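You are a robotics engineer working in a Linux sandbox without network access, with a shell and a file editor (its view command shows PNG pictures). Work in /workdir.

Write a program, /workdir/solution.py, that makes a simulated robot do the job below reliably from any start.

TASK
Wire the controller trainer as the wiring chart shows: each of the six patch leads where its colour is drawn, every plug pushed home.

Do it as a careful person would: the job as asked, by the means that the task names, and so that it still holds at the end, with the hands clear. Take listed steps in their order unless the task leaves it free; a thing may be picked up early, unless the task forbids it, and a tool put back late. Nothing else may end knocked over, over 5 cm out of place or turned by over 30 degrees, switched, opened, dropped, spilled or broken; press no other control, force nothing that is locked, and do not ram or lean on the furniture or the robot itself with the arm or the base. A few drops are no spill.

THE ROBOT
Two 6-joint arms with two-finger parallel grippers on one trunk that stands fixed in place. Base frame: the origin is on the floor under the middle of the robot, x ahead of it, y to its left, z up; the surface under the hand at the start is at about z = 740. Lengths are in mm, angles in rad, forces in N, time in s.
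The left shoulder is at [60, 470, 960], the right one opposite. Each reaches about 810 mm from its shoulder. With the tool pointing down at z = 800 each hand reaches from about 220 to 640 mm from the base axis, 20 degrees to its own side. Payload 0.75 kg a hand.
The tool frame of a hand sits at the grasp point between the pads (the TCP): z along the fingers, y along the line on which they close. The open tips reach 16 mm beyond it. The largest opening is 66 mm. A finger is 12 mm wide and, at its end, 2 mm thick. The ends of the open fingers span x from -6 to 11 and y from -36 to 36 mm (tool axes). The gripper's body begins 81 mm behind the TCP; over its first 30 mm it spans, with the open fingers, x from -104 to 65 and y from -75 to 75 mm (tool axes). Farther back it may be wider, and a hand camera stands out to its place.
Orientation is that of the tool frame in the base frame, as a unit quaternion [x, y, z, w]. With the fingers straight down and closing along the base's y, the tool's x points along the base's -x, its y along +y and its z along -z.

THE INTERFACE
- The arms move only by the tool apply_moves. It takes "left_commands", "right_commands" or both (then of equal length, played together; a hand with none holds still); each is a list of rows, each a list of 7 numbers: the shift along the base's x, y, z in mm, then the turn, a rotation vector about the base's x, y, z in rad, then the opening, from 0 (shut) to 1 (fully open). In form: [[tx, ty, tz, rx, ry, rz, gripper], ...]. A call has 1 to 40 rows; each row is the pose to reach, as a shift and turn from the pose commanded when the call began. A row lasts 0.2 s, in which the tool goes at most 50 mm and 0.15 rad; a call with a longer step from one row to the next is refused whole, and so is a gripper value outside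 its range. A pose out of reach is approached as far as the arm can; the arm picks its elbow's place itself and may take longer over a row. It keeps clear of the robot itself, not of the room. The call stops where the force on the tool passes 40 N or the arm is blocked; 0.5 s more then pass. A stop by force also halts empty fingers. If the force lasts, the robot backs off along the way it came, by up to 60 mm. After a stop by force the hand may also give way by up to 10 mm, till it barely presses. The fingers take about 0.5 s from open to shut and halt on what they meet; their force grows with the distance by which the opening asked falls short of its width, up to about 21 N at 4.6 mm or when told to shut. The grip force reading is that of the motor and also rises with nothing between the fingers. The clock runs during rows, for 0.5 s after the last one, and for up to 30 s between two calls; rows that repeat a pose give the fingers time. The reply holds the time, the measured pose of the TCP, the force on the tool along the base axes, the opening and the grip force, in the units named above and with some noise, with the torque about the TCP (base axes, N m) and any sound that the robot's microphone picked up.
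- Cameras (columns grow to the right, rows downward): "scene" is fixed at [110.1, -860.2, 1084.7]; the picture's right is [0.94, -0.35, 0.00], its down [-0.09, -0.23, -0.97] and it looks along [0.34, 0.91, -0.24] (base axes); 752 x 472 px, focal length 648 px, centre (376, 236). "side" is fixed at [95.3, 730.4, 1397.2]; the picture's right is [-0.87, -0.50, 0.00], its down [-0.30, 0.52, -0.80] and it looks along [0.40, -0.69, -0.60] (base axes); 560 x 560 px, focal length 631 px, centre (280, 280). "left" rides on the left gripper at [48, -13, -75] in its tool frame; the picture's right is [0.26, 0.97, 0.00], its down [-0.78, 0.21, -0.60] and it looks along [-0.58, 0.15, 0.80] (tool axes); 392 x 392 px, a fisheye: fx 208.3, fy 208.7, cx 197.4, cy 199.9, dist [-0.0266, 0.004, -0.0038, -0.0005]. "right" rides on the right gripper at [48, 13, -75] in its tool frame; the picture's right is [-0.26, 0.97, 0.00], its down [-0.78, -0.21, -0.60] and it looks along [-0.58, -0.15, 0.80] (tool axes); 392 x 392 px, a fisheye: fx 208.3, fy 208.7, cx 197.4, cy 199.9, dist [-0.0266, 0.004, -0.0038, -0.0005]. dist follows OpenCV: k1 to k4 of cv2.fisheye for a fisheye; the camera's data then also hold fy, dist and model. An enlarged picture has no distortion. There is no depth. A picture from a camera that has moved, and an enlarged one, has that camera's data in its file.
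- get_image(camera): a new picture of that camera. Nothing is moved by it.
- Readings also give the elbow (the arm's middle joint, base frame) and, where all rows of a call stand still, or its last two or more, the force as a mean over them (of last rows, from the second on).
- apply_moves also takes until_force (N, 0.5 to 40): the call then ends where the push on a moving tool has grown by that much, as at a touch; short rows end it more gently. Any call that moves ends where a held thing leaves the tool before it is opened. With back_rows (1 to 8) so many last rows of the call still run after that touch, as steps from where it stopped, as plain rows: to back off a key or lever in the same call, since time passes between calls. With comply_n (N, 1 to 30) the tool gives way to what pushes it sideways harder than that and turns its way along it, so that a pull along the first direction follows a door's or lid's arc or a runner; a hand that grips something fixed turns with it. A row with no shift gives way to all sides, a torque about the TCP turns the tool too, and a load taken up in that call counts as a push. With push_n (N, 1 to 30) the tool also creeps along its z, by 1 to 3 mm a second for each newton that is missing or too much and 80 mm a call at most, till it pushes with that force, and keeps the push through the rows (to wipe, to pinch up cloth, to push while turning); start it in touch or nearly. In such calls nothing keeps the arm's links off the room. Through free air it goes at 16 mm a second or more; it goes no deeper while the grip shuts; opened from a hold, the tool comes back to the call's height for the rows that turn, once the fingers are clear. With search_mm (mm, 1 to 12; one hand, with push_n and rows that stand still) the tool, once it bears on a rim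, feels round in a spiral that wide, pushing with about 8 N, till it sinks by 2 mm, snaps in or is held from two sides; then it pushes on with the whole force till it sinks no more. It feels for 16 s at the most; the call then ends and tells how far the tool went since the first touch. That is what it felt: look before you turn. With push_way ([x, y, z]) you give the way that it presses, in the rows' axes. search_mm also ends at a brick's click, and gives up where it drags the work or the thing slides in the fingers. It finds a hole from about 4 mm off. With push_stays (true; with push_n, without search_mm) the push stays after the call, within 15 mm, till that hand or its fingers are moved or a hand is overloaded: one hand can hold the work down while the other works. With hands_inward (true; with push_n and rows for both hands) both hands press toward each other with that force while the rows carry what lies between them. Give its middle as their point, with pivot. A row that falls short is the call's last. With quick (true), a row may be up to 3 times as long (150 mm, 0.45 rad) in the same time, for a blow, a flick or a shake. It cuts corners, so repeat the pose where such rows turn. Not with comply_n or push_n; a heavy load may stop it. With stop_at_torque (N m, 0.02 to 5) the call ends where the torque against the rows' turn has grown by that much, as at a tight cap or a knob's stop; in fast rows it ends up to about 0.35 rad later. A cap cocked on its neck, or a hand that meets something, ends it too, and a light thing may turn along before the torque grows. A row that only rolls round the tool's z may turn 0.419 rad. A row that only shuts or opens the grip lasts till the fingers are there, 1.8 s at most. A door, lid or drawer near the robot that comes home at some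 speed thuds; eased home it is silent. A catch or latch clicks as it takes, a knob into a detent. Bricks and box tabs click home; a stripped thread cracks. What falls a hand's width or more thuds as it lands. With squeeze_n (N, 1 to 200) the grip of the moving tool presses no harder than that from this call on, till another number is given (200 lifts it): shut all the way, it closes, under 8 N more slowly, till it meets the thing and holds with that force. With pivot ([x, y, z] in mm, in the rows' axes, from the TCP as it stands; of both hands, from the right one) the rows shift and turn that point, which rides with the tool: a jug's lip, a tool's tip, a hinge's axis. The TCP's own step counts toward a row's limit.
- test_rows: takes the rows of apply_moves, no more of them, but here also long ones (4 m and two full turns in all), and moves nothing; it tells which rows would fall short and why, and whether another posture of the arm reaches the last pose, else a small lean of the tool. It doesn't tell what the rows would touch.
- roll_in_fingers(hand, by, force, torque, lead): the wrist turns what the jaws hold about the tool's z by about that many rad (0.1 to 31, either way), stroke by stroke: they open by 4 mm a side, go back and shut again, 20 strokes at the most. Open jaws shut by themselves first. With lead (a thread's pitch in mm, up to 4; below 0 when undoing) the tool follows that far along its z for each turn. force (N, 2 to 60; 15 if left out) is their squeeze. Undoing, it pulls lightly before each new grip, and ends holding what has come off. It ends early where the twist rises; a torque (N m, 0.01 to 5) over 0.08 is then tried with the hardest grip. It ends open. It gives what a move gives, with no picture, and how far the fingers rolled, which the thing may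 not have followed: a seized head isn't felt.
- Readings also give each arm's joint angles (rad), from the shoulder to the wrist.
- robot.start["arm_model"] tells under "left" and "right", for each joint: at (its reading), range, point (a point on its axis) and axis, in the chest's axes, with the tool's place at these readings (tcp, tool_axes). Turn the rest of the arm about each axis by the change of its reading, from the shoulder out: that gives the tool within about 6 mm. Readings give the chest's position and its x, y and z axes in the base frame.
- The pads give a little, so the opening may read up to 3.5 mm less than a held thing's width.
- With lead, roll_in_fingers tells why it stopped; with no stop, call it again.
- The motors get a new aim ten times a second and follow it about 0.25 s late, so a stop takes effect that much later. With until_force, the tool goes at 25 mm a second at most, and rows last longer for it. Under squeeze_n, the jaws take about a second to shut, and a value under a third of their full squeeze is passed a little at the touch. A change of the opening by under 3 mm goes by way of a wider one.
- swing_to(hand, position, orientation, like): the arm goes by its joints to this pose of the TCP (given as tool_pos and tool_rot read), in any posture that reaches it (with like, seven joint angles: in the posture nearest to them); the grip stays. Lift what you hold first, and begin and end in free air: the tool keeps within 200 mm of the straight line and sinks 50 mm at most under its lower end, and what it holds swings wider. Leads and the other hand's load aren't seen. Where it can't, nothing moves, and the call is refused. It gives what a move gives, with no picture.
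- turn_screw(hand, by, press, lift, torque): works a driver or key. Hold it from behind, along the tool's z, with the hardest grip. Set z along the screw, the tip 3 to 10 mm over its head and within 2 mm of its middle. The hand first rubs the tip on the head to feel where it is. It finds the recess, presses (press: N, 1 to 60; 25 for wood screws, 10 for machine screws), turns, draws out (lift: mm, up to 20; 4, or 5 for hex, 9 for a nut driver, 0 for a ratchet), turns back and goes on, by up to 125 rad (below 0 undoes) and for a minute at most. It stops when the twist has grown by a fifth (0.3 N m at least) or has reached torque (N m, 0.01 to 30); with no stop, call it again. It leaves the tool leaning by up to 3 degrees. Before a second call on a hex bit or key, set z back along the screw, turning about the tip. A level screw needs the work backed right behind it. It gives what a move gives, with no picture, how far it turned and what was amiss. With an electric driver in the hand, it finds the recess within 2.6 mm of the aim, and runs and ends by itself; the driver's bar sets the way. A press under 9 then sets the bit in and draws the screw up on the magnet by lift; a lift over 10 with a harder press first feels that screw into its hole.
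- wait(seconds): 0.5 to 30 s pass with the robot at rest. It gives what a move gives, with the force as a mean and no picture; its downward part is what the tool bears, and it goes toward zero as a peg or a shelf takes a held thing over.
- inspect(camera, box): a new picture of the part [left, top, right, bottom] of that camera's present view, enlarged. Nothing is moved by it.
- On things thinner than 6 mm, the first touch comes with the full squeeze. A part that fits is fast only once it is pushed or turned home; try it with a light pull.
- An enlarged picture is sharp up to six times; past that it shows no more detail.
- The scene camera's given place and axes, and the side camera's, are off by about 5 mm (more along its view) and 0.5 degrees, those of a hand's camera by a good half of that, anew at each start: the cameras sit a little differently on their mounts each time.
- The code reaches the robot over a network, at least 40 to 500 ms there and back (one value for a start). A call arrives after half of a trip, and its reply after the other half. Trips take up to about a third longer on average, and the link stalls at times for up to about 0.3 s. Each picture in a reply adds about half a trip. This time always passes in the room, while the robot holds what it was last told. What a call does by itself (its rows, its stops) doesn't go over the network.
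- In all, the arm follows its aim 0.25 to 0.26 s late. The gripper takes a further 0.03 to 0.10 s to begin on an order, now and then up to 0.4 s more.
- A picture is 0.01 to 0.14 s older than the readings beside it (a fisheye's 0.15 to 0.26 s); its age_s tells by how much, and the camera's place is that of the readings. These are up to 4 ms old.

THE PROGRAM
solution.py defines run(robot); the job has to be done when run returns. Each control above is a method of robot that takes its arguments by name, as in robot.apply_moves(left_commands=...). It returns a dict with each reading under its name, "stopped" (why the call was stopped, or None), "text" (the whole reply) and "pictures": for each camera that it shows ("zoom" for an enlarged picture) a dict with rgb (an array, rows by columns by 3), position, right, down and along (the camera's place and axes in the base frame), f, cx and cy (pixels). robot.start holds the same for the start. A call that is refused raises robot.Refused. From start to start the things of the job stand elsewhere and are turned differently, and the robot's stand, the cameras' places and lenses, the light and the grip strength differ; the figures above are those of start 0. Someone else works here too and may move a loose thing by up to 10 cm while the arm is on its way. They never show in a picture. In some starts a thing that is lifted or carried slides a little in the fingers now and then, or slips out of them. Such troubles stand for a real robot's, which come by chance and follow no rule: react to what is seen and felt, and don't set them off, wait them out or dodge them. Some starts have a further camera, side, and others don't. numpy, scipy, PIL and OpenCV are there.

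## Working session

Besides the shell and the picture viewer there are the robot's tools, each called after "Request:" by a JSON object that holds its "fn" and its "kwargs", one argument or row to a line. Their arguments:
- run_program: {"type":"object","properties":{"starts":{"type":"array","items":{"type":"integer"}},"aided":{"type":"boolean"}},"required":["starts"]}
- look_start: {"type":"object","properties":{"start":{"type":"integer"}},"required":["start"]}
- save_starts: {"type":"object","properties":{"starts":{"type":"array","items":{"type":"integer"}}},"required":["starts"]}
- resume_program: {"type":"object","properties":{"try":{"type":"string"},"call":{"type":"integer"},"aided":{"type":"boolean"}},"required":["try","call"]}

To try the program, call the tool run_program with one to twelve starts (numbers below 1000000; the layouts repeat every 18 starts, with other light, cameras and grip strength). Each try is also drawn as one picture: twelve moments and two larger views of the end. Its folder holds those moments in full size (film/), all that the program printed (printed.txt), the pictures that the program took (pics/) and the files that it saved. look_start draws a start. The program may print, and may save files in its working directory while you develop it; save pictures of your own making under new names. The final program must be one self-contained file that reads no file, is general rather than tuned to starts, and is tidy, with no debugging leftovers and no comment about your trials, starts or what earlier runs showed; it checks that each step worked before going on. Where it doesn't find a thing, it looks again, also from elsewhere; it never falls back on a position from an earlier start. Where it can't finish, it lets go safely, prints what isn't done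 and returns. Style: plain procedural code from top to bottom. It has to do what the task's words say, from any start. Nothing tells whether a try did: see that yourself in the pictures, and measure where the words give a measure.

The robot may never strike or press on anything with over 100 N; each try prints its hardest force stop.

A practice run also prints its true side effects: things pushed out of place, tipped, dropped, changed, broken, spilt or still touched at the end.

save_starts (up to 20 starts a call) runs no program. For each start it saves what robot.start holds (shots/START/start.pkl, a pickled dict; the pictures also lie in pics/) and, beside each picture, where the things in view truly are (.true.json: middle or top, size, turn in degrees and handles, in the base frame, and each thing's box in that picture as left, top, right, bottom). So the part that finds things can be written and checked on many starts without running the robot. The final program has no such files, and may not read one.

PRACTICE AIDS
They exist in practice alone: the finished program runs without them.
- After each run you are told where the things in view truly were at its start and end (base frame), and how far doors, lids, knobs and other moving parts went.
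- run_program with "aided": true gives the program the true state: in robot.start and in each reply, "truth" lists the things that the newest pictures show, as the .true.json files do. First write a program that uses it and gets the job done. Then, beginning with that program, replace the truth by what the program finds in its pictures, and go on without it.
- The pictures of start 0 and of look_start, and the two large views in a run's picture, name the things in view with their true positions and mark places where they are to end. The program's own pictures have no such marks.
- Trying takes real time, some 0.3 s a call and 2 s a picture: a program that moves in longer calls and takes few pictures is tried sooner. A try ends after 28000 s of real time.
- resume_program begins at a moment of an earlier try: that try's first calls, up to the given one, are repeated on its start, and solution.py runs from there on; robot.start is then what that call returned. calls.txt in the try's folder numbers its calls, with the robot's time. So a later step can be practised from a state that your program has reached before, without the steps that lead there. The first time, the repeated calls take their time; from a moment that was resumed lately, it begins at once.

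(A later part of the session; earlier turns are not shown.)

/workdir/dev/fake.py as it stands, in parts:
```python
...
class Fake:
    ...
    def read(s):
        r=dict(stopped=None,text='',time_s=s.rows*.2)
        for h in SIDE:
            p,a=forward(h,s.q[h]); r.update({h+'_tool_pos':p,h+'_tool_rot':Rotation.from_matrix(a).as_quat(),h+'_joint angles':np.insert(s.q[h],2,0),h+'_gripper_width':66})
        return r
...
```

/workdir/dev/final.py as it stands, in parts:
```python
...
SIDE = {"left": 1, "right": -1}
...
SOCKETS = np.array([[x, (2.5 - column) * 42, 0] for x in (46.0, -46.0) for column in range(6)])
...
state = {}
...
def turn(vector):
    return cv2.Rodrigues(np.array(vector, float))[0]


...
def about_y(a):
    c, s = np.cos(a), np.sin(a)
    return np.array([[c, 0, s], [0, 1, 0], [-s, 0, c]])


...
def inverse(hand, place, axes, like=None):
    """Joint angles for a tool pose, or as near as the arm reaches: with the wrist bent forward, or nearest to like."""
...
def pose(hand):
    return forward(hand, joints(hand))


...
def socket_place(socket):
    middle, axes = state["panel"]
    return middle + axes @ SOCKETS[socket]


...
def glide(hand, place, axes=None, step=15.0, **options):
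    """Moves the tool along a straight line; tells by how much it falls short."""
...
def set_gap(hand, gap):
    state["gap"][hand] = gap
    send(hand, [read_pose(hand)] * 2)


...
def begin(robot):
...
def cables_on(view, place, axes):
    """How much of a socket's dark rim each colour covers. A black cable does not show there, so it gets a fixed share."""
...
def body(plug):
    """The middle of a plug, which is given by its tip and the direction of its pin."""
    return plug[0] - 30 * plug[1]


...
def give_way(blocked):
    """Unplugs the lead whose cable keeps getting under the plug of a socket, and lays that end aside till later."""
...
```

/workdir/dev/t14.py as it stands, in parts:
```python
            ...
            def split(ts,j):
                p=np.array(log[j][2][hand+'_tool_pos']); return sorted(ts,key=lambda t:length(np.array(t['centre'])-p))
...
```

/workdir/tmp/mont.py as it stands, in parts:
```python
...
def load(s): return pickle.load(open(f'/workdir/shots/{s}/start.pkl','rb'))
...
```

```bash
cd /workdir/dev; cat > t22.py <<'E'
import pickle,numpy as np,time
import final as F
from scipy.spatial.transform import Rotation
S=pickle.load(open('/workdir/runs/031_start123/state_546.pkl','rb'))
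class R:
    Refused=ValueError
    def __init__(s):
        s.n=0; s.r={'time_s':0,'stopped':None}
        for h in F.SIDE:
            s.r[h+'_gripper_width']=10.9; s.r[h+'_ft_force']=[0,0,0]
            s.put(h,np.array([350.,F.SIDE[h]*200,950]),F.about_y(np.pi),None)
        s.start=dict(s.r,pictures={})
    def put(s,h,p,a,like):
        q=F.inverse(h,p,a,like); s.r=dict(s.r,**{h+'_tool_pos':p.tolist(),h+'_tool_rot':Rotation.from_matrix(a).as_quat().tolist(),h+'_joint angles':np.insert(q,2,0).tolist()})
    def apply_moves(s,**k):
        for h in F.SIDE:
            if h+'_commands' not in k: continue
            row=np.array(k[h+'_commands'][-1]); r=s.r; s.n+=1
            p=np.array(r[h+'_tool_pos'])+row[:3]
            s.put(h,p,F.turn(row[3:6])@Rotation.from_quat(r[h+'_tool_rot']).as_matrix(),np.delete(r[h+'_joint angles'],2))
            s.r.update({h+'_gripper_width':max(10.9,row[6]*66)})
            print(h[0],p.round(),end=' | ')
        return s.r
F.begin(R()); F.state.update({k:v for k,v in S.items() if k not in('reading','robot')}); F.state['colour']='red'; F.state['tried']=[]; F.state['failed']=[]
print(F.state['seated'],F.state['panel'][0])
for k in (114,122,130,138):
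    view,plug,panel=pickle.load(open(f'/workdir/runs/031_start123/dbg/{k:03d}.pkl','rb'))
    F.state['covered'][0]+=F.cables_on(view,panel[0]+panel[1]@F.SOCKETS[0],panel[1])
print(F.state['covered'][0])
F.see_socket=lambda *a:True
def pull(hand,socket):
    F.set_gap(hand,0); del F.state['seated'][socket]; F.glide(hand,F.pose(hand)[0]+75*F.UP); print('\npulled',socket); return True
F.pull_out=pull
F.give_way(0)
print('\n',F.state['seated'],F.state['colour'],F.body(F.state['loose']['black'][0]),F.state['loose']['black'][0][1],[F.body(p) for p in F.state['loose']['red']], F.socket_place(7))
E
python t22.py
```

```text
{2: 'yellow', 8: 'yellow', 3: 'black', 7: 'black', 1: 'blue', 9: 'blue'} [412.44022699  18.94443203 787.99154292]
[0.73265896 0.         0.         0.4        0.18208092 0.        ]
r [ 333. -441. 1022.] | l [350. 200. 950.] | l [394. 144. 874.] | l [387. 130. 855.] | l [380. 115. 834.] | l [372.  99. 812.] | l [372.  99. 812.] | l [372.  99. 812.] | l [373.  99. 886.] | 
pulled 7
l [379. 112. 883.] | l [385. 124. 879.] | l [391. 136. 876.] | l [395. 148. 873.] | l [400. 159. 869.] | l [403. 170. 865.] | l [407. 182. 860.] | l [410. 193. 855.] | l [413. 206. 850.] | l [413. 205. 813.] | l [413. 204. 794.] | l [412. 203. 757.] | l [412. 203. 757.] | l [389. 213. 800.] | 
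 {2: 'yellow', 8: 'yellow', 3: 'black', 1: 'blue', 9: 'blue'} red [426.21162287 203.70197222 744.04154292] [ 0.93937271 -0.34289781 -0.        ] [array([594.15453517, 257.51573313, 744.04154292]), array([312.44022699, 258.94443203, 743.99154292])] [374.88599667  87.316062   787.99154292]
```

```bash
cd /workdir/dev; mkdir -p bak32; cp p?.py final.py bak32/; cp final.py /workdir/solution.py; grep -n "TIME_LIMIT" /workdir/solution.py; df -h /workdir | tail -1; nproc
```

```text
59:TIME_LIMIT = 3600
1843:    return state["reading"]["time_s"] > TIME_LIMIT or state["lost"] > 2
/dev/vda        252G   20G   62G  25% /
2
```

Request:
{"fn": "run_program", "kwargs": {
  "starts": [123,132,133,134,135,136,137,138,139,140,141,142]
}}

```text
start 123: the program ran to its end; ended at 1904 s after 941 calls; force stops 0; side effects: none; picture: runs/032_start123/film.png
truly, at the start (base frame, mm): red patch lead middle [362.0, -274.0, 742.0]; red plug middle [462.0, -248.0, 746.0], turned -89.0 degrees; red plug middle [487.0, -291.0, 746.0], turned -89.0 degrees; blue patch lead middle [487.0, 447.0, 742.0]; blue plug middle [589.0, 424.0, 746.0], turned -115.0 degrees; blue plug middle [592.0, 375.0, 746.0], turned -115.0 degrees; black patch lead middle [381.0, -150.0, 742.0]; black plug middle [484.0, -160.0, 746.0], turned -109.0 degrees; black plug middle [493.0, -209.0, 746.0], turned -109.0 degrees; yellow patch lead middle [461.0, 196.0, 742.0]; yellow plug middle [565.0, 201.0, 746.0], turned -100.0 degrees; yellow plug middle [581.0, 154.0, 746.0], turned -100.0 degrees; green patch lead middle [293.0, 219.0, 742.0]; green plug middle [360.0, 297.0, 746.0], turned -54.0 degrees; green plug middle [405.0, 276.0, 746.0], turned -54.0 degrees; white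 patch lead middle [393.0, -401.0, 742.0]
truly, at the end (base frame, mm): red patch lead middle [467.0, 140.0, 813.0]; red plug middle [472.0, 122.0, 805.0], turned -15.0 degrees; red plug middle [381.0, 133.0, 805.0], turned -72.0 degrees; blue patch lead middle [405.0, 42.0, 832.0]; blue plug middle [467.0, 80.0, 805.0], turned -12.0 degrees; blue plug middle [365.0, 8.0, 805.0], turned -40.0 degrees; black patch lead middle [444.0, 73.0, 845.0]; black plug middle [376.0, 92.0, 805.0], turned -136.0 degrees; black plug middle [457.0, -3.0, 805.0], turned 172.0 degrees; yellow patch lead middle [431.0, 47.0, 818.0]; yellow plug middle [462.0, 39.0, 805.0], turned 90.0 degrees; yellow plug middle [371.0, 50.0, 805.0], turned -61.0 degrees; green patch lead middle [393.0, -92.0, 833.0]; green plug middle [446.0, -86.0, 805.0], turned -161.0 degrees; green plug middle [361.0, -33.0, 805.0], turned -48.0 degrees; white patch lead middle [439.0, -58.0, 832.0]
All six leads are plugged in as the chart shows.

start 132: the program ran to its end; ended at 1708 s after 853 calls; force stops 0; side effects: none; picture: runs/032_start132/film.png
truly, at the start (base frame, mm): red patch lead middle [424.0, -261.0, 742.0]; red plug middle [527.0, -248.0, 746.0], turned -96.0 degrees; red plug middle [546.0, -293.0, 746.0], turned -96.0 degrees; blue patch lead middle [470.0, 450.0, 742.0]; blue plug middle [573.0, 438.0, 746.0], turned -110.0 degrees; blue plug middle [581.0, 389.0, 746.0], turned -110.0 degrees; black patch lead middle [274.0, -218.0, 742.0]; black plug middle [352.0, -150.0, 746.0], turned -62.0 degrees; black plug middle [394.0, -176.0, 746.0], turned -62.0 degrees; yellow patch lead middle [331.0, 182.0, 742.0]; yellow plug middle [416.0, 242.0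, 746.0], turned -68.0 degrees; yellow plug middle [454.0, 212.0, 746.0], turned -68.0 degrees; green patch lead middle [434.0, 354.0, 742.0]; green plug middle [531.0, 320.0, 746.0], turned -122.0 degrees; green plug middle [529.0, 271.0, 746.0], turned -122.0 degrees; white patch lead middle [411.0, -384.0, 742.0]
truly, at the end (base frame, mm): red patch lead middle [414.0, 126.0, 822.0]; red plug middle [346.0, 127.0, 805.0], turned 162.0 degrees; red plug middle [438.0, 136.0, 805.0], turned -29.0 degrees; blue patch lead middle [372.0, 82.0, 828.0]; blue plug middle [442.0, 94.0, 805.0], turned -20.0 degrees; blue plug middle [357.0, 2.0, 805.0], turned 52.0 degrees; black patch lead middle [410.0, 65.0, 858.0]; black plug middle [350.0, 86.0, 805.0], turned 91.0 degrees; black plug middle [449.0, 10.0, 805.0], turned 176.0 degrees; yellow patch lead middle [409.0, -8.0, 837.0]; yellow plug middle [445.0, 52.0, 805.0], turned -15.0 degrees; yellow plug middle [354.0, 44.0, 805.0], turned -27.0 degrees; green patch lead middle [450.0, -95.0, 841.0]; green plug middle [456.0, -74.0, 805.0], turned -165.0 degrees; green plug middle [361.0, -40.0, 805.0], turned 21.0 degrees; white patch lead middle [371.0, -12.0, 838.0]
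All six leads are plugged in as the chart shows.

start 133: the program ran to its end; ended at 1620 s after 820 calls; force stops 0; side effects: none; picture: runs/032_start133/film.png
truly, at the start (base frame, mm): red patch lead middle [274.0, -164.0, 742.0]; red plug middle [376.0, -182.0, 746.0], turned -113.0 degrees; red plug middle [381.0, -231.0, 746.0], turned -113.0 degrees; blue patch lead middle [396.0, 451.0, 742.0]; blue plug middle [498.0, 480.0, 746.0], turned -86.0 degrees; blue plug middle [519.0, 441.0, 746.0], turned -86.0 degrees; black patch lead middle [462.0, -150.0, 742.0]; black plug middle [555.0, -105.0, 746.0], turned -77.0 degrees; black plug middle [588.0, -142.0, 746.0], turned -77.0 degrees; yellow patch lead middle [362.0, 255.0, 742.0]; yellow plug middle [462.0, 284.0, 746.0], turned -87.0 degrees; yellow plug middle [488.0, 242.0, 746.0], turned -87.0 degrees; green patch lead middle [450.0, 379.0, 743.0]; green plug middle [547.0, 344.0, 746.0], turned -122.0 degrees; green plug middle [544.0, 294.0, 746.0], turned -123.0 degrees; white patch lead middle [431.0, -280.0, 742.0]
truly, at the end (base frame, mm): red patch lead middle [443.0, 160.0, 830.0]; red plug middle [405.0, 169.0, 805.0], turned 36.0 degrees; red plug middle [496.0, 181.0, 805.0], turned -9.0 degrees; blue patch lead middle [475.0, 83.0, 858.0]; blue plug middle [502.0, 140.0, 805.0], turned -12.0 degrees; blue plug middle [421.0, 44.0, 805.0], turned 25.0 degrees; black patch lead middle [479.0, 114.0, 877.0]; black plug middle [411.0, 128.0, 805.0], turned 105.0 degrees; black plug middle [513.0, 56.0, 805.0], turned 157.0 degrees; yellow patch lead middle [482.0, 43.0, 826.0]; yellow plug middle [507.0, 98.0, 805.0], turned 104.0 degrees; yellow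 plug middle [416.0, 86.0, 805.0], turned -22.0 degrees; green patch lead middle [501.0, -53.0, 825.0]; green plug middle [427.0, 2.0, 805.0], turned -130.0 degrees; green plug middle [524.0, -27.0, 805.0], turned -17.0 degrees; white patch lead middle [435.0, 23.0, 824.0]
All six leads are plugged in as the chart shows.

start 134: the program ran to its end; ended at 2127 s after 953 calls; force stops 0; side effects: none; picture: runs/032_start134/film.png
truly, at the start (base frame, mm): red patch lead middle [442.0, -403.0, 744.0]; red plug middle [522.0, -338.0, 746.0], turned -62.0 degrees; red plug middle [564.0, -368.0, 746.0], turned -66.0 degrees; blue patch lead middle [348.0, 333.0, 742.0]; blue plug middle [451.0, 346.0, 746.0], turned -95.0 degrees; blue plug middle [471.0, 301.0, 746.0], turned -95.0 degrees; black patch lead middle [286.0, -350.0, 742.0]; black plug middle [360.0, -278.0, 746.0], turned -58.0 degrees; black plug middle [403.0, -302.0, 746.0], turned -58.0 degrees; yellow patch lead middle [341.0, 118.0, 742.0]; yellow plug middle [442.0, 142.0, 746.0], turned -89.0 degrees; yellow plug middle [466.0, 99.0, 746.0], turned -89.0 degrees; green patch lead middle [456.0, 192.0, 742.0]; green plug middle [549.0, 238.0, 746.0], turned -76.0 degrees; green plug middle [582.0, 202.0, 746.0], turned -76.0 degrees; white patch lead middle [464.0, -409.0, 743.0]
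truly, at the end (base frame, mm): red patch lead middle [496.0, 41.0, 832.0]; red plug middle [514.0, 41.0, 805.0], turned 11.0 degrees; red plug middle [422.0, 42.0, 805.0], turned -61.0 degrees; blue patch lead middle [502.0, -65.0, 880.0]; blue plug middle [514.0, -1.0, 805.0], turned 16.0 degrees; blue plug middle [422.0, -84.0, 805.0], turned 59.0 degrees; black patch lead middle [501.0, -22.0, 842.0]; black plug middle [422.0, 0.0, 805.0], turned -118.0 degrees; black plug middle [514.0, -85.0, 805.0], turned 172.0 degrees; yellow patch lead middle [492.0, -27.0, 821.0]; yellow plug middle [514.0, -43.0, 805.0], turned 63.0 degrees; yellow plug middle [422.0, -42.0, 805.0], turned 71.0 degrees; green patch lead middle [509.0, -179.0, 827.0]; green plug middle [513.0, -169.0, 805.0], turned -176.0 degrees; green plug middle [422.0, -126.0, 804.0], turned 50.0 degrees; white patch lead middle [427.0, -111.0, 828.0]
All six leads are plugged in as the chart shows.

start 135: the program ran to its end; ended at 1709 s after 951 calls; force stops 0; side effects: none; picture: runs/032_start135/film.png
truly, at the start (base frame, mm): red patch lead middle [278.0, -293.0, 742.0]; red plug middle [365.0, -237.0, 746.0], turned -70.0 degrees; red plug middle [402.0, -270.0, 746.0], turned -70.0 degrees; blue patch lead middle [458.0, 318.0, 742.0]; blue plug middle [539.0, 345.0, 746.0], turned -55.0 degrees; blue plug middle [583.0, 323.0, 746.0], turned -55.0 degrees; black patch lead middle [344.0, -207.0, 742.0]; black plug middle [441.0, -171.0, 746.0], turned -82.0 degrees; black plug middle [470.0, -210.0, 746.0], turned -82.0 degrees; yellow patch lead middle [397.0, 218.0, 742.0]; yellow plug middle [500.0, 232.0, 746.0], turned -95.0 degrees; yellow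 plug middle [521.0, 187.0, 746.0], turned -95.0 degrees; green patch lead middle [305.0, 237.0, 743.0]; green plug middle [386.0, 299.0, 746.0], turned -64.0 degrees; green plug middle [426.0, 273.0, 746.0], turned -67.0 degrees; white patch lead middle [374.0, -421.0, 742.0]
truly, at the end (base frame, mm): red patch lead middle [450.0, 137.0, 815.0]; red plug middle [457.0, 121.0, 805.0], turned -19.0 degrees; red plug middle [365.0, 133.0, 805.0], turned -64.0 degrees; blue patch lead middle [385.0, 55.0, 827.0]; blue plug middle [451.0, 80.0, 805.0], turned -14.0 degrees; blue plug middle [350.0, 7.0, 805.0], turned 86.0 degrees; black patch lead middle [427.0, 72.0, 850.0]; black plug middle [360.0, 91.0, 805.0], turned -137.0 degrees; black plug middle [441.0, -4.0, 805.0], turned 180.0 degrees; yellow patch lead middle [407.0, -11.0, 825.0]; yellow plug middle [446.0, 38.0, 805.0], turned 83.0 degrees; yellow plug middle [355.0, 49.0, 804.0], turned -85.0 degrees; green patch lead middle [433.0, -26.0, 859.0]; green plug middle [431.0, -87.0, 805.0], turned -155.0 degrees; green plug middle [345.0, -34.0, 804.0], turned -47.0 degrees; white patch lead middle [355.0, -13.0, 829.0]
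All six leads are plugged in as the chart shows.

start 136: the program ran to its end; ended at 2717 s after 1323 calls; force stops 1, the hardest at 40 N; side effects: none; picture: runs/032_start136/film.png
truly, at the start (base frame, mm): red patch lead middle [382.0, -286.0, 742.0]; red plug middle [478.0, -249.0, 746.0], turned -82.0 degrees; red plug middle [508.0, -288.0, 746.0], turned -82.0 degrees; blue patch lead middle [502.0, 415.0, 742.0]; blue plug middle [596.0, 372.0, 746.0], turned -128.0 degrees; blue plug middle [588.0, 323.0, 746.0], turned -128.0 degrees; black patch lead middle [272.0, -212.0, 742.0]; black plug middle [361.0, -159.0, 746.0], turned -72.0 degrees; black plug middle [397.0, -193.0, 746.0], turned -72.0 degrees; yellow patch lead middle [386.0, 206.0, 742.0]; yellow plug middle [484.0, 237.0, 746.0], turned -85.0 degrees; yellow plug middle [512.0, 196.0, 746.0], turned -85.0 degrees; green patch lead middle [303.0, 266.0, 742.0]; green plug middle [397.0, 309.0, 746.0], turned -78.0 degrees; green plug middle [430.0, 272.0, 746.0], turned -78.0 degrees; white patch lead middle [351.0, -347.0, 742.0]
truly, at the end (base frame, mm): red patch lead middle [448.0, 161.0, 827.0]; red plug middle [421.0, 177.0, 805.0], turned 11.0 degrees; red plug middle [507.0, 145.0, 805.0], turned -5.0 degrees; blue patch lead middle [444.0, 129.0, 822.0]; blue plug middle [493.0, 105.0, 805.0], turned -17.0 degrees; blue plug middle [377.0, 58.0, 805.0], turned 72.0 degrees; black patch lead middle [474.0, 113.0, 846.0]; black plug middle [406.0, 137.0, 805.0], turned 87.0 degrees; black plug middle [464.0, 27.0, 805.0], turned 145.0 degrees; yellow patch lead middle [421.0, 28.0, 838.0]; yellow plug middle [478.0, 66.0, 805.0], turned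 -8.0 degrees; yellow plug middle [392.0, 98.0, 805.0], turned 33.0 degrees; green patch lead middle [369.0, -1.0, 819.0]; green plug middle [362.0, 19.0, 805.0], turned 123.0 degrees; green plug middle [434.0, -52.0, 805.0], turned 18.0 degrees; white patch lead middle [382.0, 25.0, 824.0]
All six leads are plugged in as the chart shows.

start 137: the program ran to its end; ended at 1751 s after 912 calls; force stops 0; side effects: none; picture: runs/032_start137/film.png
truly, at the start (base frame, mm): red patch lead middle [523.0, -421.0, 742.0]; red plug middle [597.0, -352.0, 746.0], turned -54.0 degrees; red plug middle [641.0, -373.0, 746.0], turned -54.0 degrees; blue patch lead middle [413.0, 346.0, 743.0]; blue plug middle [517.0, 349.0, 746.0], turned -101.0 degrees; blue plug middle [533.0, 303.0, 746.0], turned -101.0 degrees; black patch lead middle [319.0, -279.0, 742.0]; black plug middle [421.0, -261.0, 746.0], turned -93.0 degrees; black plug middle [443.0, -305.0, 746.0], turned -93.0 degrees; yellow patch lead middle [319.0, 86.0, 742.0]; yellow plug middle [409.0, 136.0, 746.0], turned -74.0 degrees; yellow plug middle [444.0, 101.0, 746.0], turned -74.0 degrees; green patch lead middle [491.0, 289.0, 742.0]; green plug middle [586.0, 248.0, 746.0], turned -126.0 degrees; green plug middle [580.0, 199.0, 746.0], turned -126.0 degrees; white patch lead middle [485.0, -508.0, 742.0]
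truly, at the end (base frame, mm): red patch lead middle [482.0, 3.0, 830.0]; red plug middle [453.0, 10.0, 805.0], turned 87.0 degrees; red plug middle [545.0, 9.0, 805.0], turned 24.0 degrees; blue patch lead middle [480.0, -58.0, 826.0]; blue plug middle [545.0, -33.0, 805.0], turned 20.0 degrees; blue plug middle [452.0, -116.0, 805.0], turned 147.0 degrees; black patch lead middle [507.0, -42.0, 893.0]; black plug middle [453.0, -32.0, 805.0], turned -133.0 degrees; black plug middle [544.0, -117.0, 805.0], turned 165.0 degrees; yellow patch lead middle [511.0, -126.0, 830.0]; yellow plug middle [544.0, -75.0, 805.0], turned 36.0 degrees; yellow plug middle [453.0, -74.0, 805.0], turned 53.0 degrees; green patch lead middle [509.0, -206.0, 822.0]; green plug middle [452.0, -158.0, 805.0], turned 120.0 degrees; green plug middle [544.0, -201.0, 805.0], turned 1.0 degrees; white patch lead middle [458.0, -140.0, 826.0]
All six leads are plugged in as the chart shows.

start 138: the program ran to its end; ended at 2156 s after 1089 calls; force stops 0; side effects: none; picture: runs/032_start138/film.png
truly, at the start (base frame, mm): red patch lead middle [436.0, -433.0, 742.0]; red plug middle [537.0, -408.0, 746.0], turned -89.0 degrees; red plug middle [562.0, -451.0, 746.0], turned -89.0 degrees; blue patch lead middle [418.0, 176.0, 742.0]; blue plug middle [512.0, 218.0, 746.0], turned -79.0 degrees; blue plug middle [544.0, 181.0, 746.0], turned -79.0 degrees; black patch lead middle [357.0, -384.0, 742.0]; black plug middle [448.0, -334.0, 746.0], turned -74.0 degrees; black plug middle [483.0, -369.0, 746.0], turned -74.0 degrees; yellow patch lead middle [334.0, -8.0, 743.0]; yellow plug middle [408.0, 65.0, 746.0], turned -59.0 degrees; yellow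 plug middle [451.0, 40.0, 746.0], turned -61.0 degrees; green patch lead middle [442.0, 36.0, 742.0]; green plug middle [531.0, 88.0, 746.0], turned -73.0 degrees; green plug middle [567.0, 54.0, 746.0], turned -73.0 degrees; white patch lead middle [455.0, -573.0, 742.0]
truly, at the end (base frame, mm): red patch lead middle [490.0, -18.0, 832.0]; red plug middle [450.0, -16.0, 805.0], turned 55.0 degrees; red plug middle [541.0, -29.0, 805.0], turned 23.0 degrees; blue patch lead middle [516.0, -139.0, 859.0]; blue plug middle [536.0, -70.0, 805.0], turned 24.0 degrees; blue plug middle [434.0, -142.0, 805.0], turned 50.0 degrees; black patch lead middle [529.0, -84.0, 826.0]; black plug middle [445.0, -58.0, 805.0], turned 130.0 degrees; black plug middle [525.0, -154.0, 805.0], turned 178.0 degrees; yellow patch lead middle [491.0, -156.0, 838.0]; yellow plug middle [531.0, -112.0, 805.0], turned 162.0 degrees; yellow plug middle [439.0, -100.0, 805.0], turned -85.0 degrees; green patch lead middle [469.0, -242.0, 837.0]; green plug middle [428.0, -183.0, 804.0], turned -95.0 degrees; green plug middle [514.0, -237.0, 805.0], turned -163.0 degrees; white patch lead middle [434.0, -169.0, 828.0]
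All six leads are plugged in as the chart shows.

start 139: the program ran to its end; ended at 2065 s after 984 calls; force stops 0; side effects: none; picture: runs/032_start139/film.png
truly, at the start (base frame, mm): red patch lead middle [338.0, -246.0, 742.0]; red plug middle [440.0, -233.0, 746.0], turned -95.0 degrees; red plug middle [460.0, -278.0, 746.0], turned -95.0 degrees; blue patch lead middle [320.0, 406.0, 742.0]; blue plug middle [423.0, 400.0, 746.0], turned -106.0 degrees; blue plug middle [434.0, 352.0, 746.0], turned -106.0 degrees; black patch lead middle [410.0, -198.0, 742.0]; black plug middle [502.0, -162.0, 746.0], turned -71.0 degrees; black plug middle [538.0, -195.0, 746.0], turned -71.0 degrees; yellow patch lead middle [460.0, 198.0, 742.0]; yellow plug middle [555.0, 237.0, 746.0], turned -78.0 degrees; yellow plug middle [588.0, 196.0, 746.0], turned -89.0 degrees; green patch lead middle [518.0, 270.0, 742.0]; green plug middle [614.0, 308.0, 746.0], turned -80.0 degrees; green plug middle [644.0, 269.0, 746.0], turned -81.0 degrees; white patch lead middle [408.0, -349.0, 742.0]
truly, at the end (base frame, mm): red patch lead middle [471.0, 136.0, 817.0]; red plug middle [428.0, 122.0, 805.0], turned 123.0 degrees; red plug middle [520.0, 133.0, 805.0], turned -1.0 degrees; blue patch lead middle [455.0, 77.0, 825.0]; blue plug middle [525.0, 91.0, 805.0], turned 5.0 degrees; blue plug middle [443.0, -3.0, 805.0], turned 59.0 degrees; black patch lead middle [449.0, 13.0, 852.0]; black plug middle [433.0, 80.0, 805.0], turned 160.0 degrees; black plug middle [535.0, 8.0, 805.0], turned 161.0 degrees; yellow patch lead middle [496.0, -12.0, 824.0]; yellow plug middle [530.0, 49.0, 805.0], turned 82.0 degrees; yellow plug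 middle [438.0, 38.0, 805.0], turned -151.0 degrees; green patch lead middle [531.0, -97.0, 824.0]; green plug middle [545.0, -76.0, 805.0], turned 161.0 degrees; green plug middle [448.0, -45.0, 805.0], turned 10.0 degrees; white patch lead middle [459.0, -15.0, 838.0]
All six leads are plugged in as the chart shows.

start 140: the program ran to its end; ended at 2417 s after 1289 calls; force stops 0; side effects: none; picture: runs/032_start140/film.png
truly, at the start (base frame, mm): red patch lead middle [491.0, -372.0, 744.0]; red plug middle [565.0, -301.0, 746.0], turned -61.0 degrees; red plug middle [607.0, -327.0, 746.0], turned -61.0 degrees; blue patch lead middle [278.0, 325.0, 742.0]; blue plug middle [378.0, 352.0, 746.0], turned -88.0 degrees; blue plug middle [404.0, 309.0, 746.0], turned -88.0 degrees; black patch lead middle [364.0, -353.0, 742.0]; black plug middle [457.0, -308.0, 746.0], turned -77.0 degrees; black plug middle [490.0, -344.0, 746.0], turned -77.0 degrees; yellow patch lead middle [415.0, 82.0, 742.0]; yellow plug middle [509.0, 125.0, 746.0], turned -78.0 degrees; yellow plug middle [541.0, 88.0, 746.0], turned -78.0 degrees; green patch lead middle [454.0, 166.0, 742.0]; green plug middle [526.0, 241.0, 746.0], turned -57.0 degrees; green plug middle [570.0, 218.0, 746.0], turned -57.0 degrees; white patch lead middle [267.0, -480.0, 742.0]
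truly, at the end (base frame, mm): red patch lead middle [476.0, 46.0, 832.0]; red plug middle [395.0, 14.0, 805.0], turned 77.0 degrees; red plug middle [486.0, 15.0, 805.0], turned -166.0 degrees; blue patch lead middle [481.0, -99.0, 850.0]; blue plug middle [487.0, -27.0, 805.0], turned 18.0 degrees; blue plug middle [396.0, -112.0, 805.0], turned 64.0 degrees; black patch lead middle [455.0, -117.0, 819.0]; black plug middle [395.0, -28.0, 805.0], turned 164.0 degrees; black plug middle [488.0, -111.0, 805.0], turned -162.0 degrees; yellow patch lead middle [440.0, -118.0, 822.0]; yellow plug middle [488.0, -69.0, 805.0], turned 21.0 degrees; yellow plug middle [396.0, -70.0, 805.0], turned -120.0 degrees; green patch lead middle [468.0, -135.0, 871.0]; green plug middle [489.0, -195.0, 805.0], turned -157.0 degrees; green plug middle [397.0, -154.0, 805.0], turned -37.0 degrees; white patch lead middle [406.0, -151.0, 820.0]
All six leads are plugged in as the chart shows.

start 141: the program ran to its end; ended at 1912 s after 938 calls; force stops 0; side effects: none; picture: runs/032_start141/film.png
truly, at the start (base frame, mm): red patch lead middle [362.0, -274.0, 742.0]; red plug middle [462.0, -248.0, 746.0], turned -89.0 degrees; red plug middle [487.0, -291.0, 746.0], turned -89.0 degrees; blue patch lead middle [487.0, 447.0, 742.0]; blue plug middle [589.0, 424.0, 746.0], turned -115.0 degrees; blue plug middle [592.0, 375.0, 746.0], turned -115.0 degrees; black patch lead middle [381.0, -150.0, 742.0]; black plug middle [484.0, -160.0, 746.0], turned -109.0 degrees; black plug middle [493.0, -209.0, 746.0], turned -109.0 degrees; yellow patch lead middle [461.0, 196.0, 742.0]; yellow plug middle [565.0, 201.0, 746.0], turned -100.0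 degrees; yellow plug middle [581.0, 154.0, 746.0], turned -100.0 degrees; green patch lead middle [293.0, 219.0, 742.0]; green plug middle [360.0, 297.0, 746.0], turned -54.0 degrees; green plug middle [405.0, 276.0, 746.0], turned -54.0 degrees; white patch lead middle [393.0, -401.0, 742.0]
truly, at the end (base frame, mm): red patch lead middle [457.0, 129.0, 824.0]; red plug middle [472.0, 122.0, 805.0], turned -9.0 degrees; red plug middle [381.0, 133.0, 805.0], turned -149.0 degrees; blue patch lead middle [413.0, 64.0, 834.0]; blue plug middle [467.0, 80.0, 805.0], turned -10.0 degrees; blue plug middle [366.0, 8.0, 805.0], turned -40.0 degrees; black patch lead middle [426.0, 84.0, 821.0]; black plug middle [376.0, 92.0, 805.0], turned -104.0 degrees; black plug middle [457.0, -3.0, 805.0], turned 174.0 degrees; yellow patch lead middle [415.0, -8.0, 822.0]; yellow plug middle [462.0, 39.0, 805.0], turned 1.0 degrees; yellow plug middle [371.0, 50.0, 805.0], turned -74.0 degrees; green patch lead middle [445.0, -21.0, 864.0]; green plug middle [446.0, -86.0, 805.0], turned -159.0 degrees; green plug middle [360.0, -34.0, 805.0], turned -7.0 degrees; white patch lead middle [370.0, -12.0, 828.0]
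All six leads are plugged in as the chart shows.

start 142: the program ran to its end; ended at 2877 s after 1313 calls; force stops 0; side effects: none; picture: runs/032_start142/film.png
truly, at the start (base frame, mm): red patch lead middle [495.0, -239.0, 742.0]; red plug middle [582.0, -185.0, 746.0], turned -71.0 degrees; red plug middle [619.0, -217.0, 746.0], turned -71.0 degrees; blue patch lead middle [511.0, 306.0, 747.0]; blue plug middle [574.0, 386.0, 746.0], turned -54.0 degrees; blue plug middle [619.0, 366.0, 746.0], turned -54.0 degrees; black patch lead middle [382.0, -132.0, 742.0]; black plug middle [487.0, -134.0, 746.0], turned -106.0 degrees; black plug middle [498.0, -182.0, 746.0], turned -106.0 degrees; yellow patch lead middle [345.0, 194.0, 742.0]; yellow plug middle [438.0, 240.0, 746.0], turned -76.0 degrees; yellow plug middle [471.0, 204.0, 746.0], turned -76.0 degrees; green patch lead middle [402.0, 338.0, 742.0]; green plug middle [505.0, 333.0, 746.0], turned -106.0 degrees; green plug middle [516.0, 285.0, 746.0], turned -106.0 degrees; white patch lead middle [448.0, -416.0, 742.0]
truly, at the end (base frame, mm): red patch lead middle [422.0, 134.0, 825.0]; red plug middle [367.0, 150.0, 805.0], turned 135.0 degrees; red plug middle [459.0, 143.0, 805.0], turned 158.0 degrees; blue patch lead middle [374.0, 46.0, 838.0]; blue plug middle [456.0, 101.0, 805.0], turned -152.0 degrees; blue plug middle [357.0, 25.0, 805.0], turned -49.0 degrees; black patch lead middle [372.0, 85.0, 824.0]; black plug middle [364.0, 108.0, 805.0], turned 37.0 degrees; black plug middle [449.0, 17.0, 805.0], turned 173.0 degrees; yellow patch lead middle [425.0, 15.0, 817.0]; yellow plug middle [452.0, 59.0, 805.0], turned 92.0 degrees; yellow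 plug middle [361.0, 67.0, 805.0], turned 9.0 degrees; green patch lead middle [405.0, -30.0, 837.0]; green plug middle [442.0, -66.0, 805.0], turned -167.0 degrees; green plug middle [354.0, -17.0, 805.0], turned -52.0 degrees; white patch lead middle [359.0, -4.0, 826.0]
All six leads are plugged in as the chart shows.
```

```bash
cd /workdir/runs; ls 032_start133 032_start133/film; ls 032_start133/pics | tail -8; ls 032_start133/pics | wc -l; grep -n "force\|blocked" 032_start136/calls.txt | head
```

```text
032_start133:
calls.txt
film
film.png
pics
printed.txt
solution.py

032_start133/film:
00_0s.png
01_40s.png
02_95s.png
03_185s.png
04_281s.png
05_394s.png
06_565s.png
07_779s.png
08_1009s.png
09_1245s.png
10_1460s.png
11_1620s.png
859_zoom.json
859_zoom.png
870_zoom.json
870_zoom.png
874_zoom.json
874_zoom.png
876_zoom.json
876_zoom.png
468
```

View /workdir/runs/032_start136/film.png

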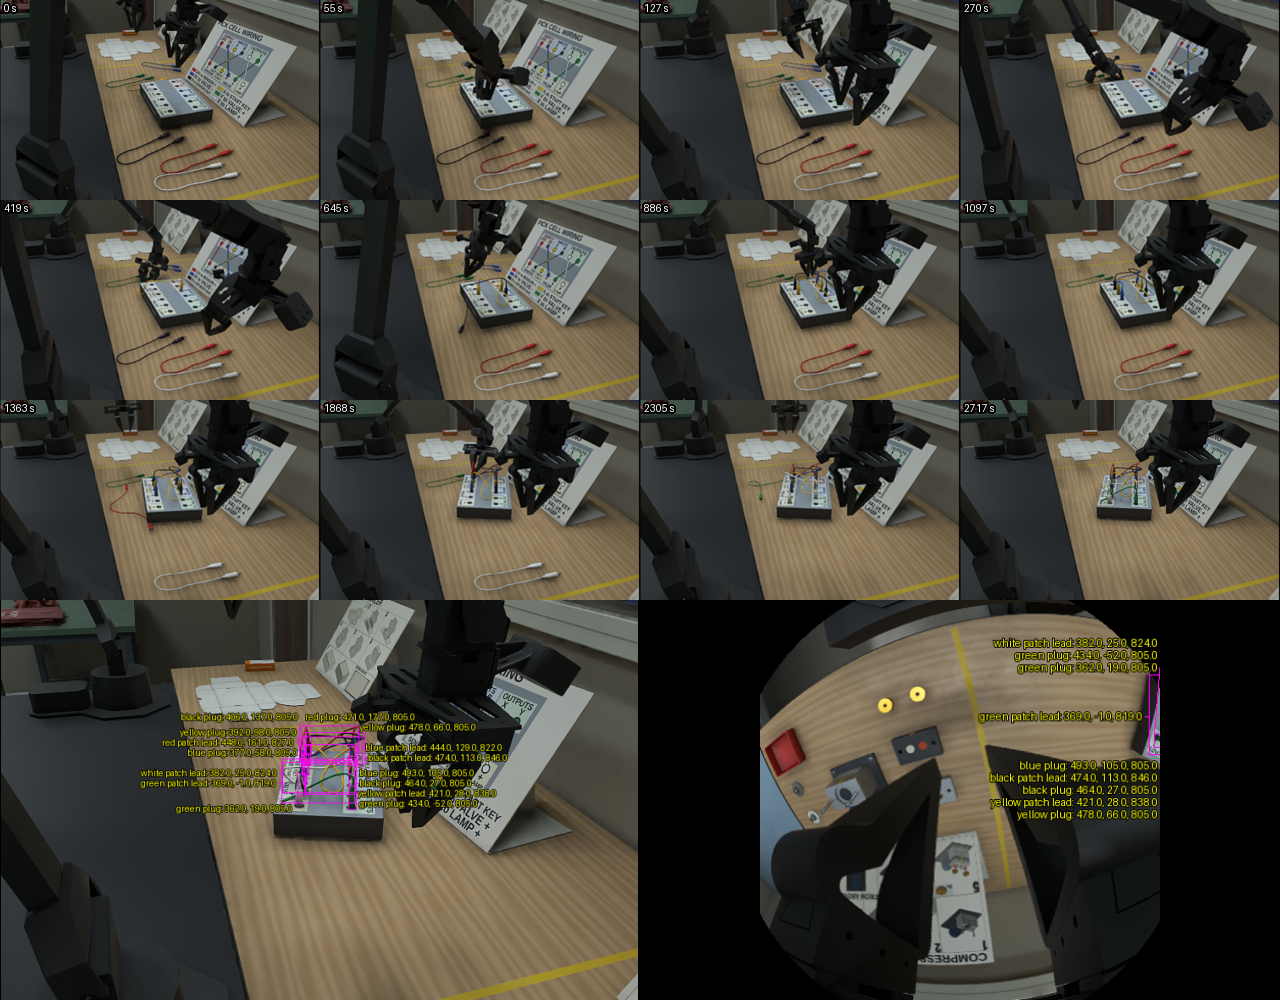

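```bash
cd /workdir/dev; cat ../runs/032_start133/pics/876_zoom.json; ls ../shots | tr '\n' ' '; python - <<'E'
import json,glob
for s in range(0,36):
    fs=glob.glob(f'/workdir/shots/{s}/pics/*scene.true.json')
    if fs and s%18==10: print(s,open(fs[0]).read()[:1500])
E
```

```text
{"position": [465.6, -1.9, 1082.4], "right": [-0.8858, -0.4613, -0.0516], "down": [-0.4474, 0.8188, 0.3598], "along": [-0.1238, 0.3418, -0.9316], "f": 279.8, "cx": 183.0, "cy": 317.3, "age_s": 0.232}0 1 10 11 12 13 14 15 16 17 2 3 4 5 6 7 8 9 10 {"time_s": 0.0, "things": [{"name": "red patch lead", "centre": [382.0, -286.0, 742.0], "corners": [[312.0, -277.0, 742.0], [316.0, -311.0, 742.0], [482.0, -292.0, 746.0], [452.0, -253.0, 746.0]], "top_z": 746.0, "box": [452, 223, 542, 243]}, {"name": "red plug", "centre": [478.0, -249.0, 746.0], "size": [12.0, 12.0, 57.0], "yaw": -82.0, "tilt": 90, "foot_top_z": [740.0, 752.0], "box": [430, 227, 460, 234]}, {"name": "red plug", "centre": [508.0, -288.0, 746.0], "size": [12.0, 12.0, 57.0], "yaw": -82.0, "tilt": 90, "foot_top_z": [740.0, 752.0], "box": [423, 219, 452, 227]}, {"name": "blue patch lead", "centre": [502.0, 415.0, 742.0], "corners": [[435.0, 453.0, 742.0], [567.0, 339.0, 746.0], [575.0, 388.0, 746.0], [456.0, 474.0, 742.0]], "top_z": 746.0, "box": [160, 364, 228, 465]}, {"name": "blue plug", "centre": [596.0, 372.0, 746.0], "size": [12.0, 12.0, 57.0], "yaw": -128.0, "tilt": 90, "foot_top_z": [740.0, 752.0], "box": [151, 359, 165, 385]}, {"name": "blue plug", "centre": [588.0, 323.0, 746.0], "size": [12.0, 12.0, 57.0], "yaw": -128.0, "tilt": 90, "foot_top_z": [740.0, 752.0], "box": [184, 343, 199, 366]}, {"name": "black patch lead", "centre": [272.0, -212.0, 742.0], "corners": [[200.0, -213.0, 742.0], [212.0, -247.0, 742.0], [372.0, -201.0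, 746.0], [336.0, -167.0, 746.0]], "top_z": 746.0, "box": [492, 247, 592, 265]}, {"name": "black plug", "centre": [361.0, -159.0, 746.0], "size": [12.0, 12.0, 57.0], "yaw": -72.0, "tilt": 90, "foot_top_z": [740.0, 752.0], "box": [
```

```bash
cd /workdir/dev; cat > t23.py <<'E'
import json,glob,cv2,numpy as np,re
ends={123:((457,-3),(446,-86),(365,8),(361,-33)),132:((449,10),(456,-74),(357,2),(361,-40)),133:((513,56),(524,-27),(421,44),(427,2)),
134:((514,-85),(513,-169),(422,-84),(422,-126)),135:((441,-4),(431,-87),(350,7),(345,-34)),136:((464,27),(434,-52),(377,58),(362,19)),
137:((544,-117),(544,-201),(452,-116),(452,-158)),138:((525,-154),(514,-237),(434,-142),(428,-183)),139:((535,8),(545,-76),(443,-3),(448,-45)),
140:((488,-111),(489,-195),(396,-112),(397,-154)),141:((457,-3),(446,-86),(366,8),(360,-34)),142:((449,17),(442,-66),(357,25),(354,-17))}
rows=[]
for s,(k,g,b,g2) in ends.items():
    k,g,b,g2=map(np.array,(k,g,b,g2)); socks=[np.r_[(k+g)/2,790],np.r_[2*g2-b,790]]
    fs=sorted(glob.glob(f'/workdir/runs/032_start{s}/pics/*.json'),key=lambda f:int(re.search(r'/(\d+)_',f[-16:]).group(1)))
    row=[]
    for f in fs[-2:]:
        d=json.load(open(f)); im=cv2.imread(f[:-4]+'png'); P=(np.array(socks)+[0,0,15]).mean(0)-d['position']
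        u,v=d['cx']+d['f']*(P@d['right'])/(P@d['along']),d['cy']+d['f']*(P@d['down'])/(P@d['along'])
        r=95*d['f']/(P@d['along'])
        M=np.array([[150/r,0,150-u*150/r],[0,150/r,150-v*150/r]])
        c=cv2.warpAffine(im,M,(300,300),flags=cv2.INTER_CUBIC); c=np.clip(c*(115/np.median(c[c>0])),0,255).astype(np.uint8); cv2.putText(c,str(s),(3,16),0,.6,(0,255,255),2); row.append(c)
    rows.append(np.hstack(row))
cv2.imwrite('/workdir/tmp/b.png',np.vstack([np.hstack(rows[i:i+3]) for i in range(0,12,3)]))
E
python t23.py; grep -h "trainer" ../runs/0*_start{100,118}/log.txt 2>/dev/null | head -3; python - <<'E'
import json
t=json.load(open('/workdir/shots/10/pics/'+[f for f in __import__('os').listdir('/workdir/shots/10/pics') if f.endswith('scene.true.json')][0]))
print([x['name'] for x in t['things']])
E
```

```text
['red patch lead', 'red plug', 'red plug', 'blue patch lead', 'blue plug', 'blue plug', 'black patch lead', 'black plug', 'black plug', 'yellow patch lead', 'yellow plug', 'yellow plug', 'green patch lead', 'green plug', 'green plug', 'white patch lead']
```

View /workdir/tmp/b.png

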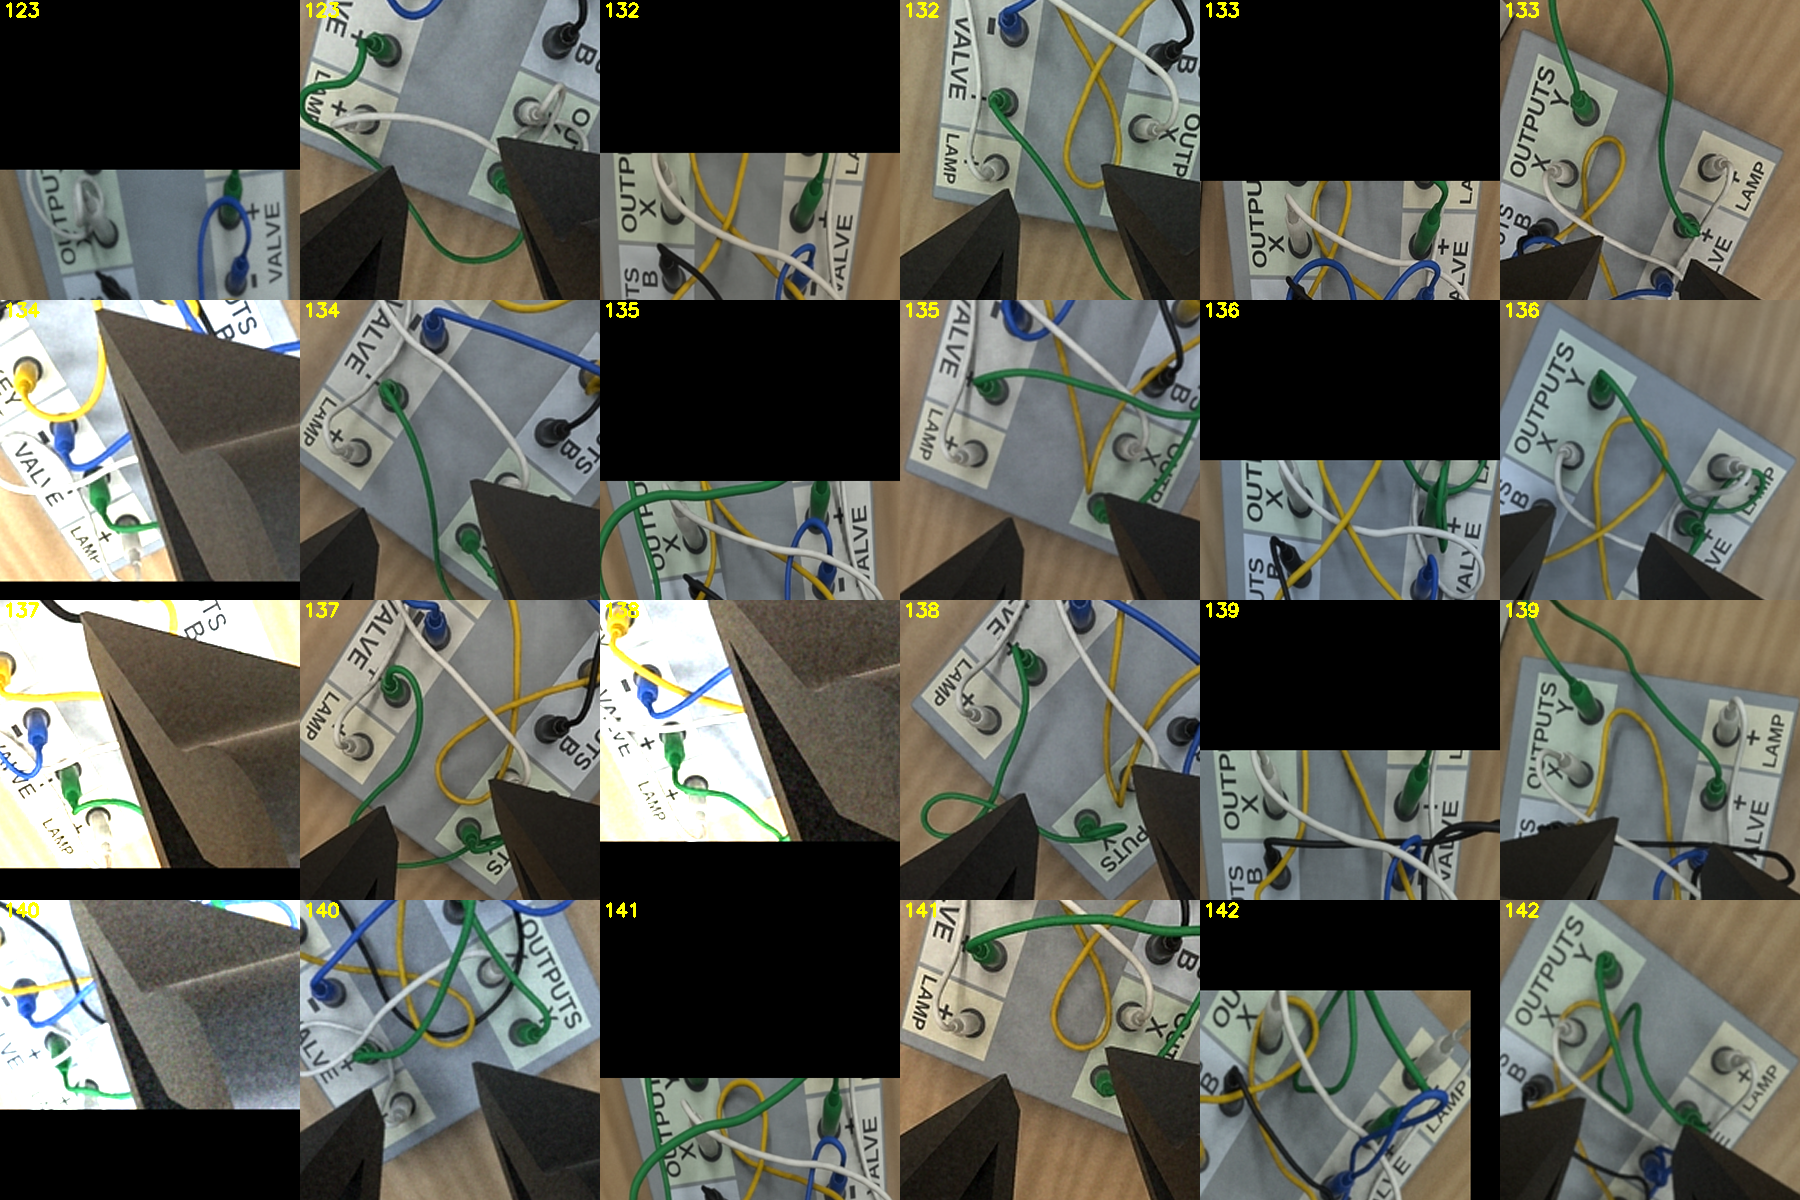

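```bash
cd /workdir/dev; cat > t24.py <<'E'
exec(open('t23.py').read().split('rows=[]')[0])
tiles=[]
for s,(k,g,b,g2) in ends.items():
    k,g,b,g2=map(np.array,(k,g,b,g2)); socks=[np.r_[(k+g)/2,790],np.r_[2*g2-b,790]]
    fs=sorted(glob.glob(f'/workdir/runs/032_start{s}/pics/*.json'),key=lambda f:int(re.search(r'/(\d+)_',f[-16:]).group(1)))
    for n,sock in zip((4,11),socks):
        hits=[]
        for f in fs:
            d=json.load(open(f)); P=sock+[0,0,15]-np.array(d['position']); z=P@d['along']
            if z<=0: continue
            u,v=d['cx']+d['f']*(P@d['right'])/z,d['cy']+d['f']*(P@d['down'])/z
            if np.hypot(u-196,v-196)*z/d['f']<19 and d['position'][2]<850: hits.append((f,round(d['position'][2])))
        print(s,n,[(re.search(r'/(\d+)_',f[-16:]).group(1),z) for f,z in hits])
        im=cv2.imread(hits[-1][0][:-4]+'png')[46:346,46:346].copy() if hits else np.zeros((300,300,3),np.uint8)
        im=np.clip(255*(im/255.)**0.7,0,255).astype(np.uint8); cv2.putText(im,f'{s}/{n}',(3,16),0,.6,(0,255,255),2); tiles.append(im)
cv2.imwrite('/workdir/tmp/b.png',np.vstack([np.hstack(tiles[i:i+6]) for i in range(0,24,6)]))
E
python t24.py
```

```text
123 4 [('207', 846), ('218', 824)]
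123 11 [('777', 836), ('786', 838), ('801', 824)]
132 4 [('228', 843), ('239', 823), ('661', 847), ('672', 824)]
132 11 [('727', 847), ('738', 825)]
133 4 [('255', 842), ('259', 847), ('267', 841), ('675', 829)]
133 11 [('697', 849), ('700', 835), ('710', 814)]
134 4 [('410', 847), ('420', 826), ('781', 842), ('792', 833), ('795', 840), ('800', 833), ('801', 833), ('804', 841), ('816', 817)]
134 11 [('594', 817), ('841', 841), ('852', 818)]
135 4 [('261', 828), ('287', 841), ('291', 838), ('292', 838), ('295', 843), ('300', 837), ('301', 837), ('304', 842), ('318', 823), ('788', 846), ('801', 824)]
135 11 [('826', 837), ('837', 816)]
136 4 []
136 11 [('544', 829)]
137 4 [('725', 848), ('752', 826)]
137 11 [('493', 827), ('773', 843), ('774', 843), ('776', 829), ('788', 807)]
138 4 [('137', 826), ('241', 846), ('253', 822), ('909', 824)]
138 11 [('933', 836), ('945', 815)]
139 4 [('722', 846), ('728', 838), ('741', 824), ('981', 849), ('1001', 815)]
139 11 [('800', 825)]
140 4 [('250', 828), ('708', 828), ('736', 839), ('739', 846), ('750', 824), ('782', 832), ('795', 818)]
140 11 [('819', 846), ('820', 846), ('822', 831), ('834', 810)]
141 4 [('124', 847), ('255', 849), ('266', 825), ('781', 848), ('792', 826)]
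141 11 [('824', 838), ('838', 825)]
142 4 [('234', 848), ('247', 827), ('1038', 842), ('1050', 821)]
142 11 [('1076', 843), ('1086', 821)]
```

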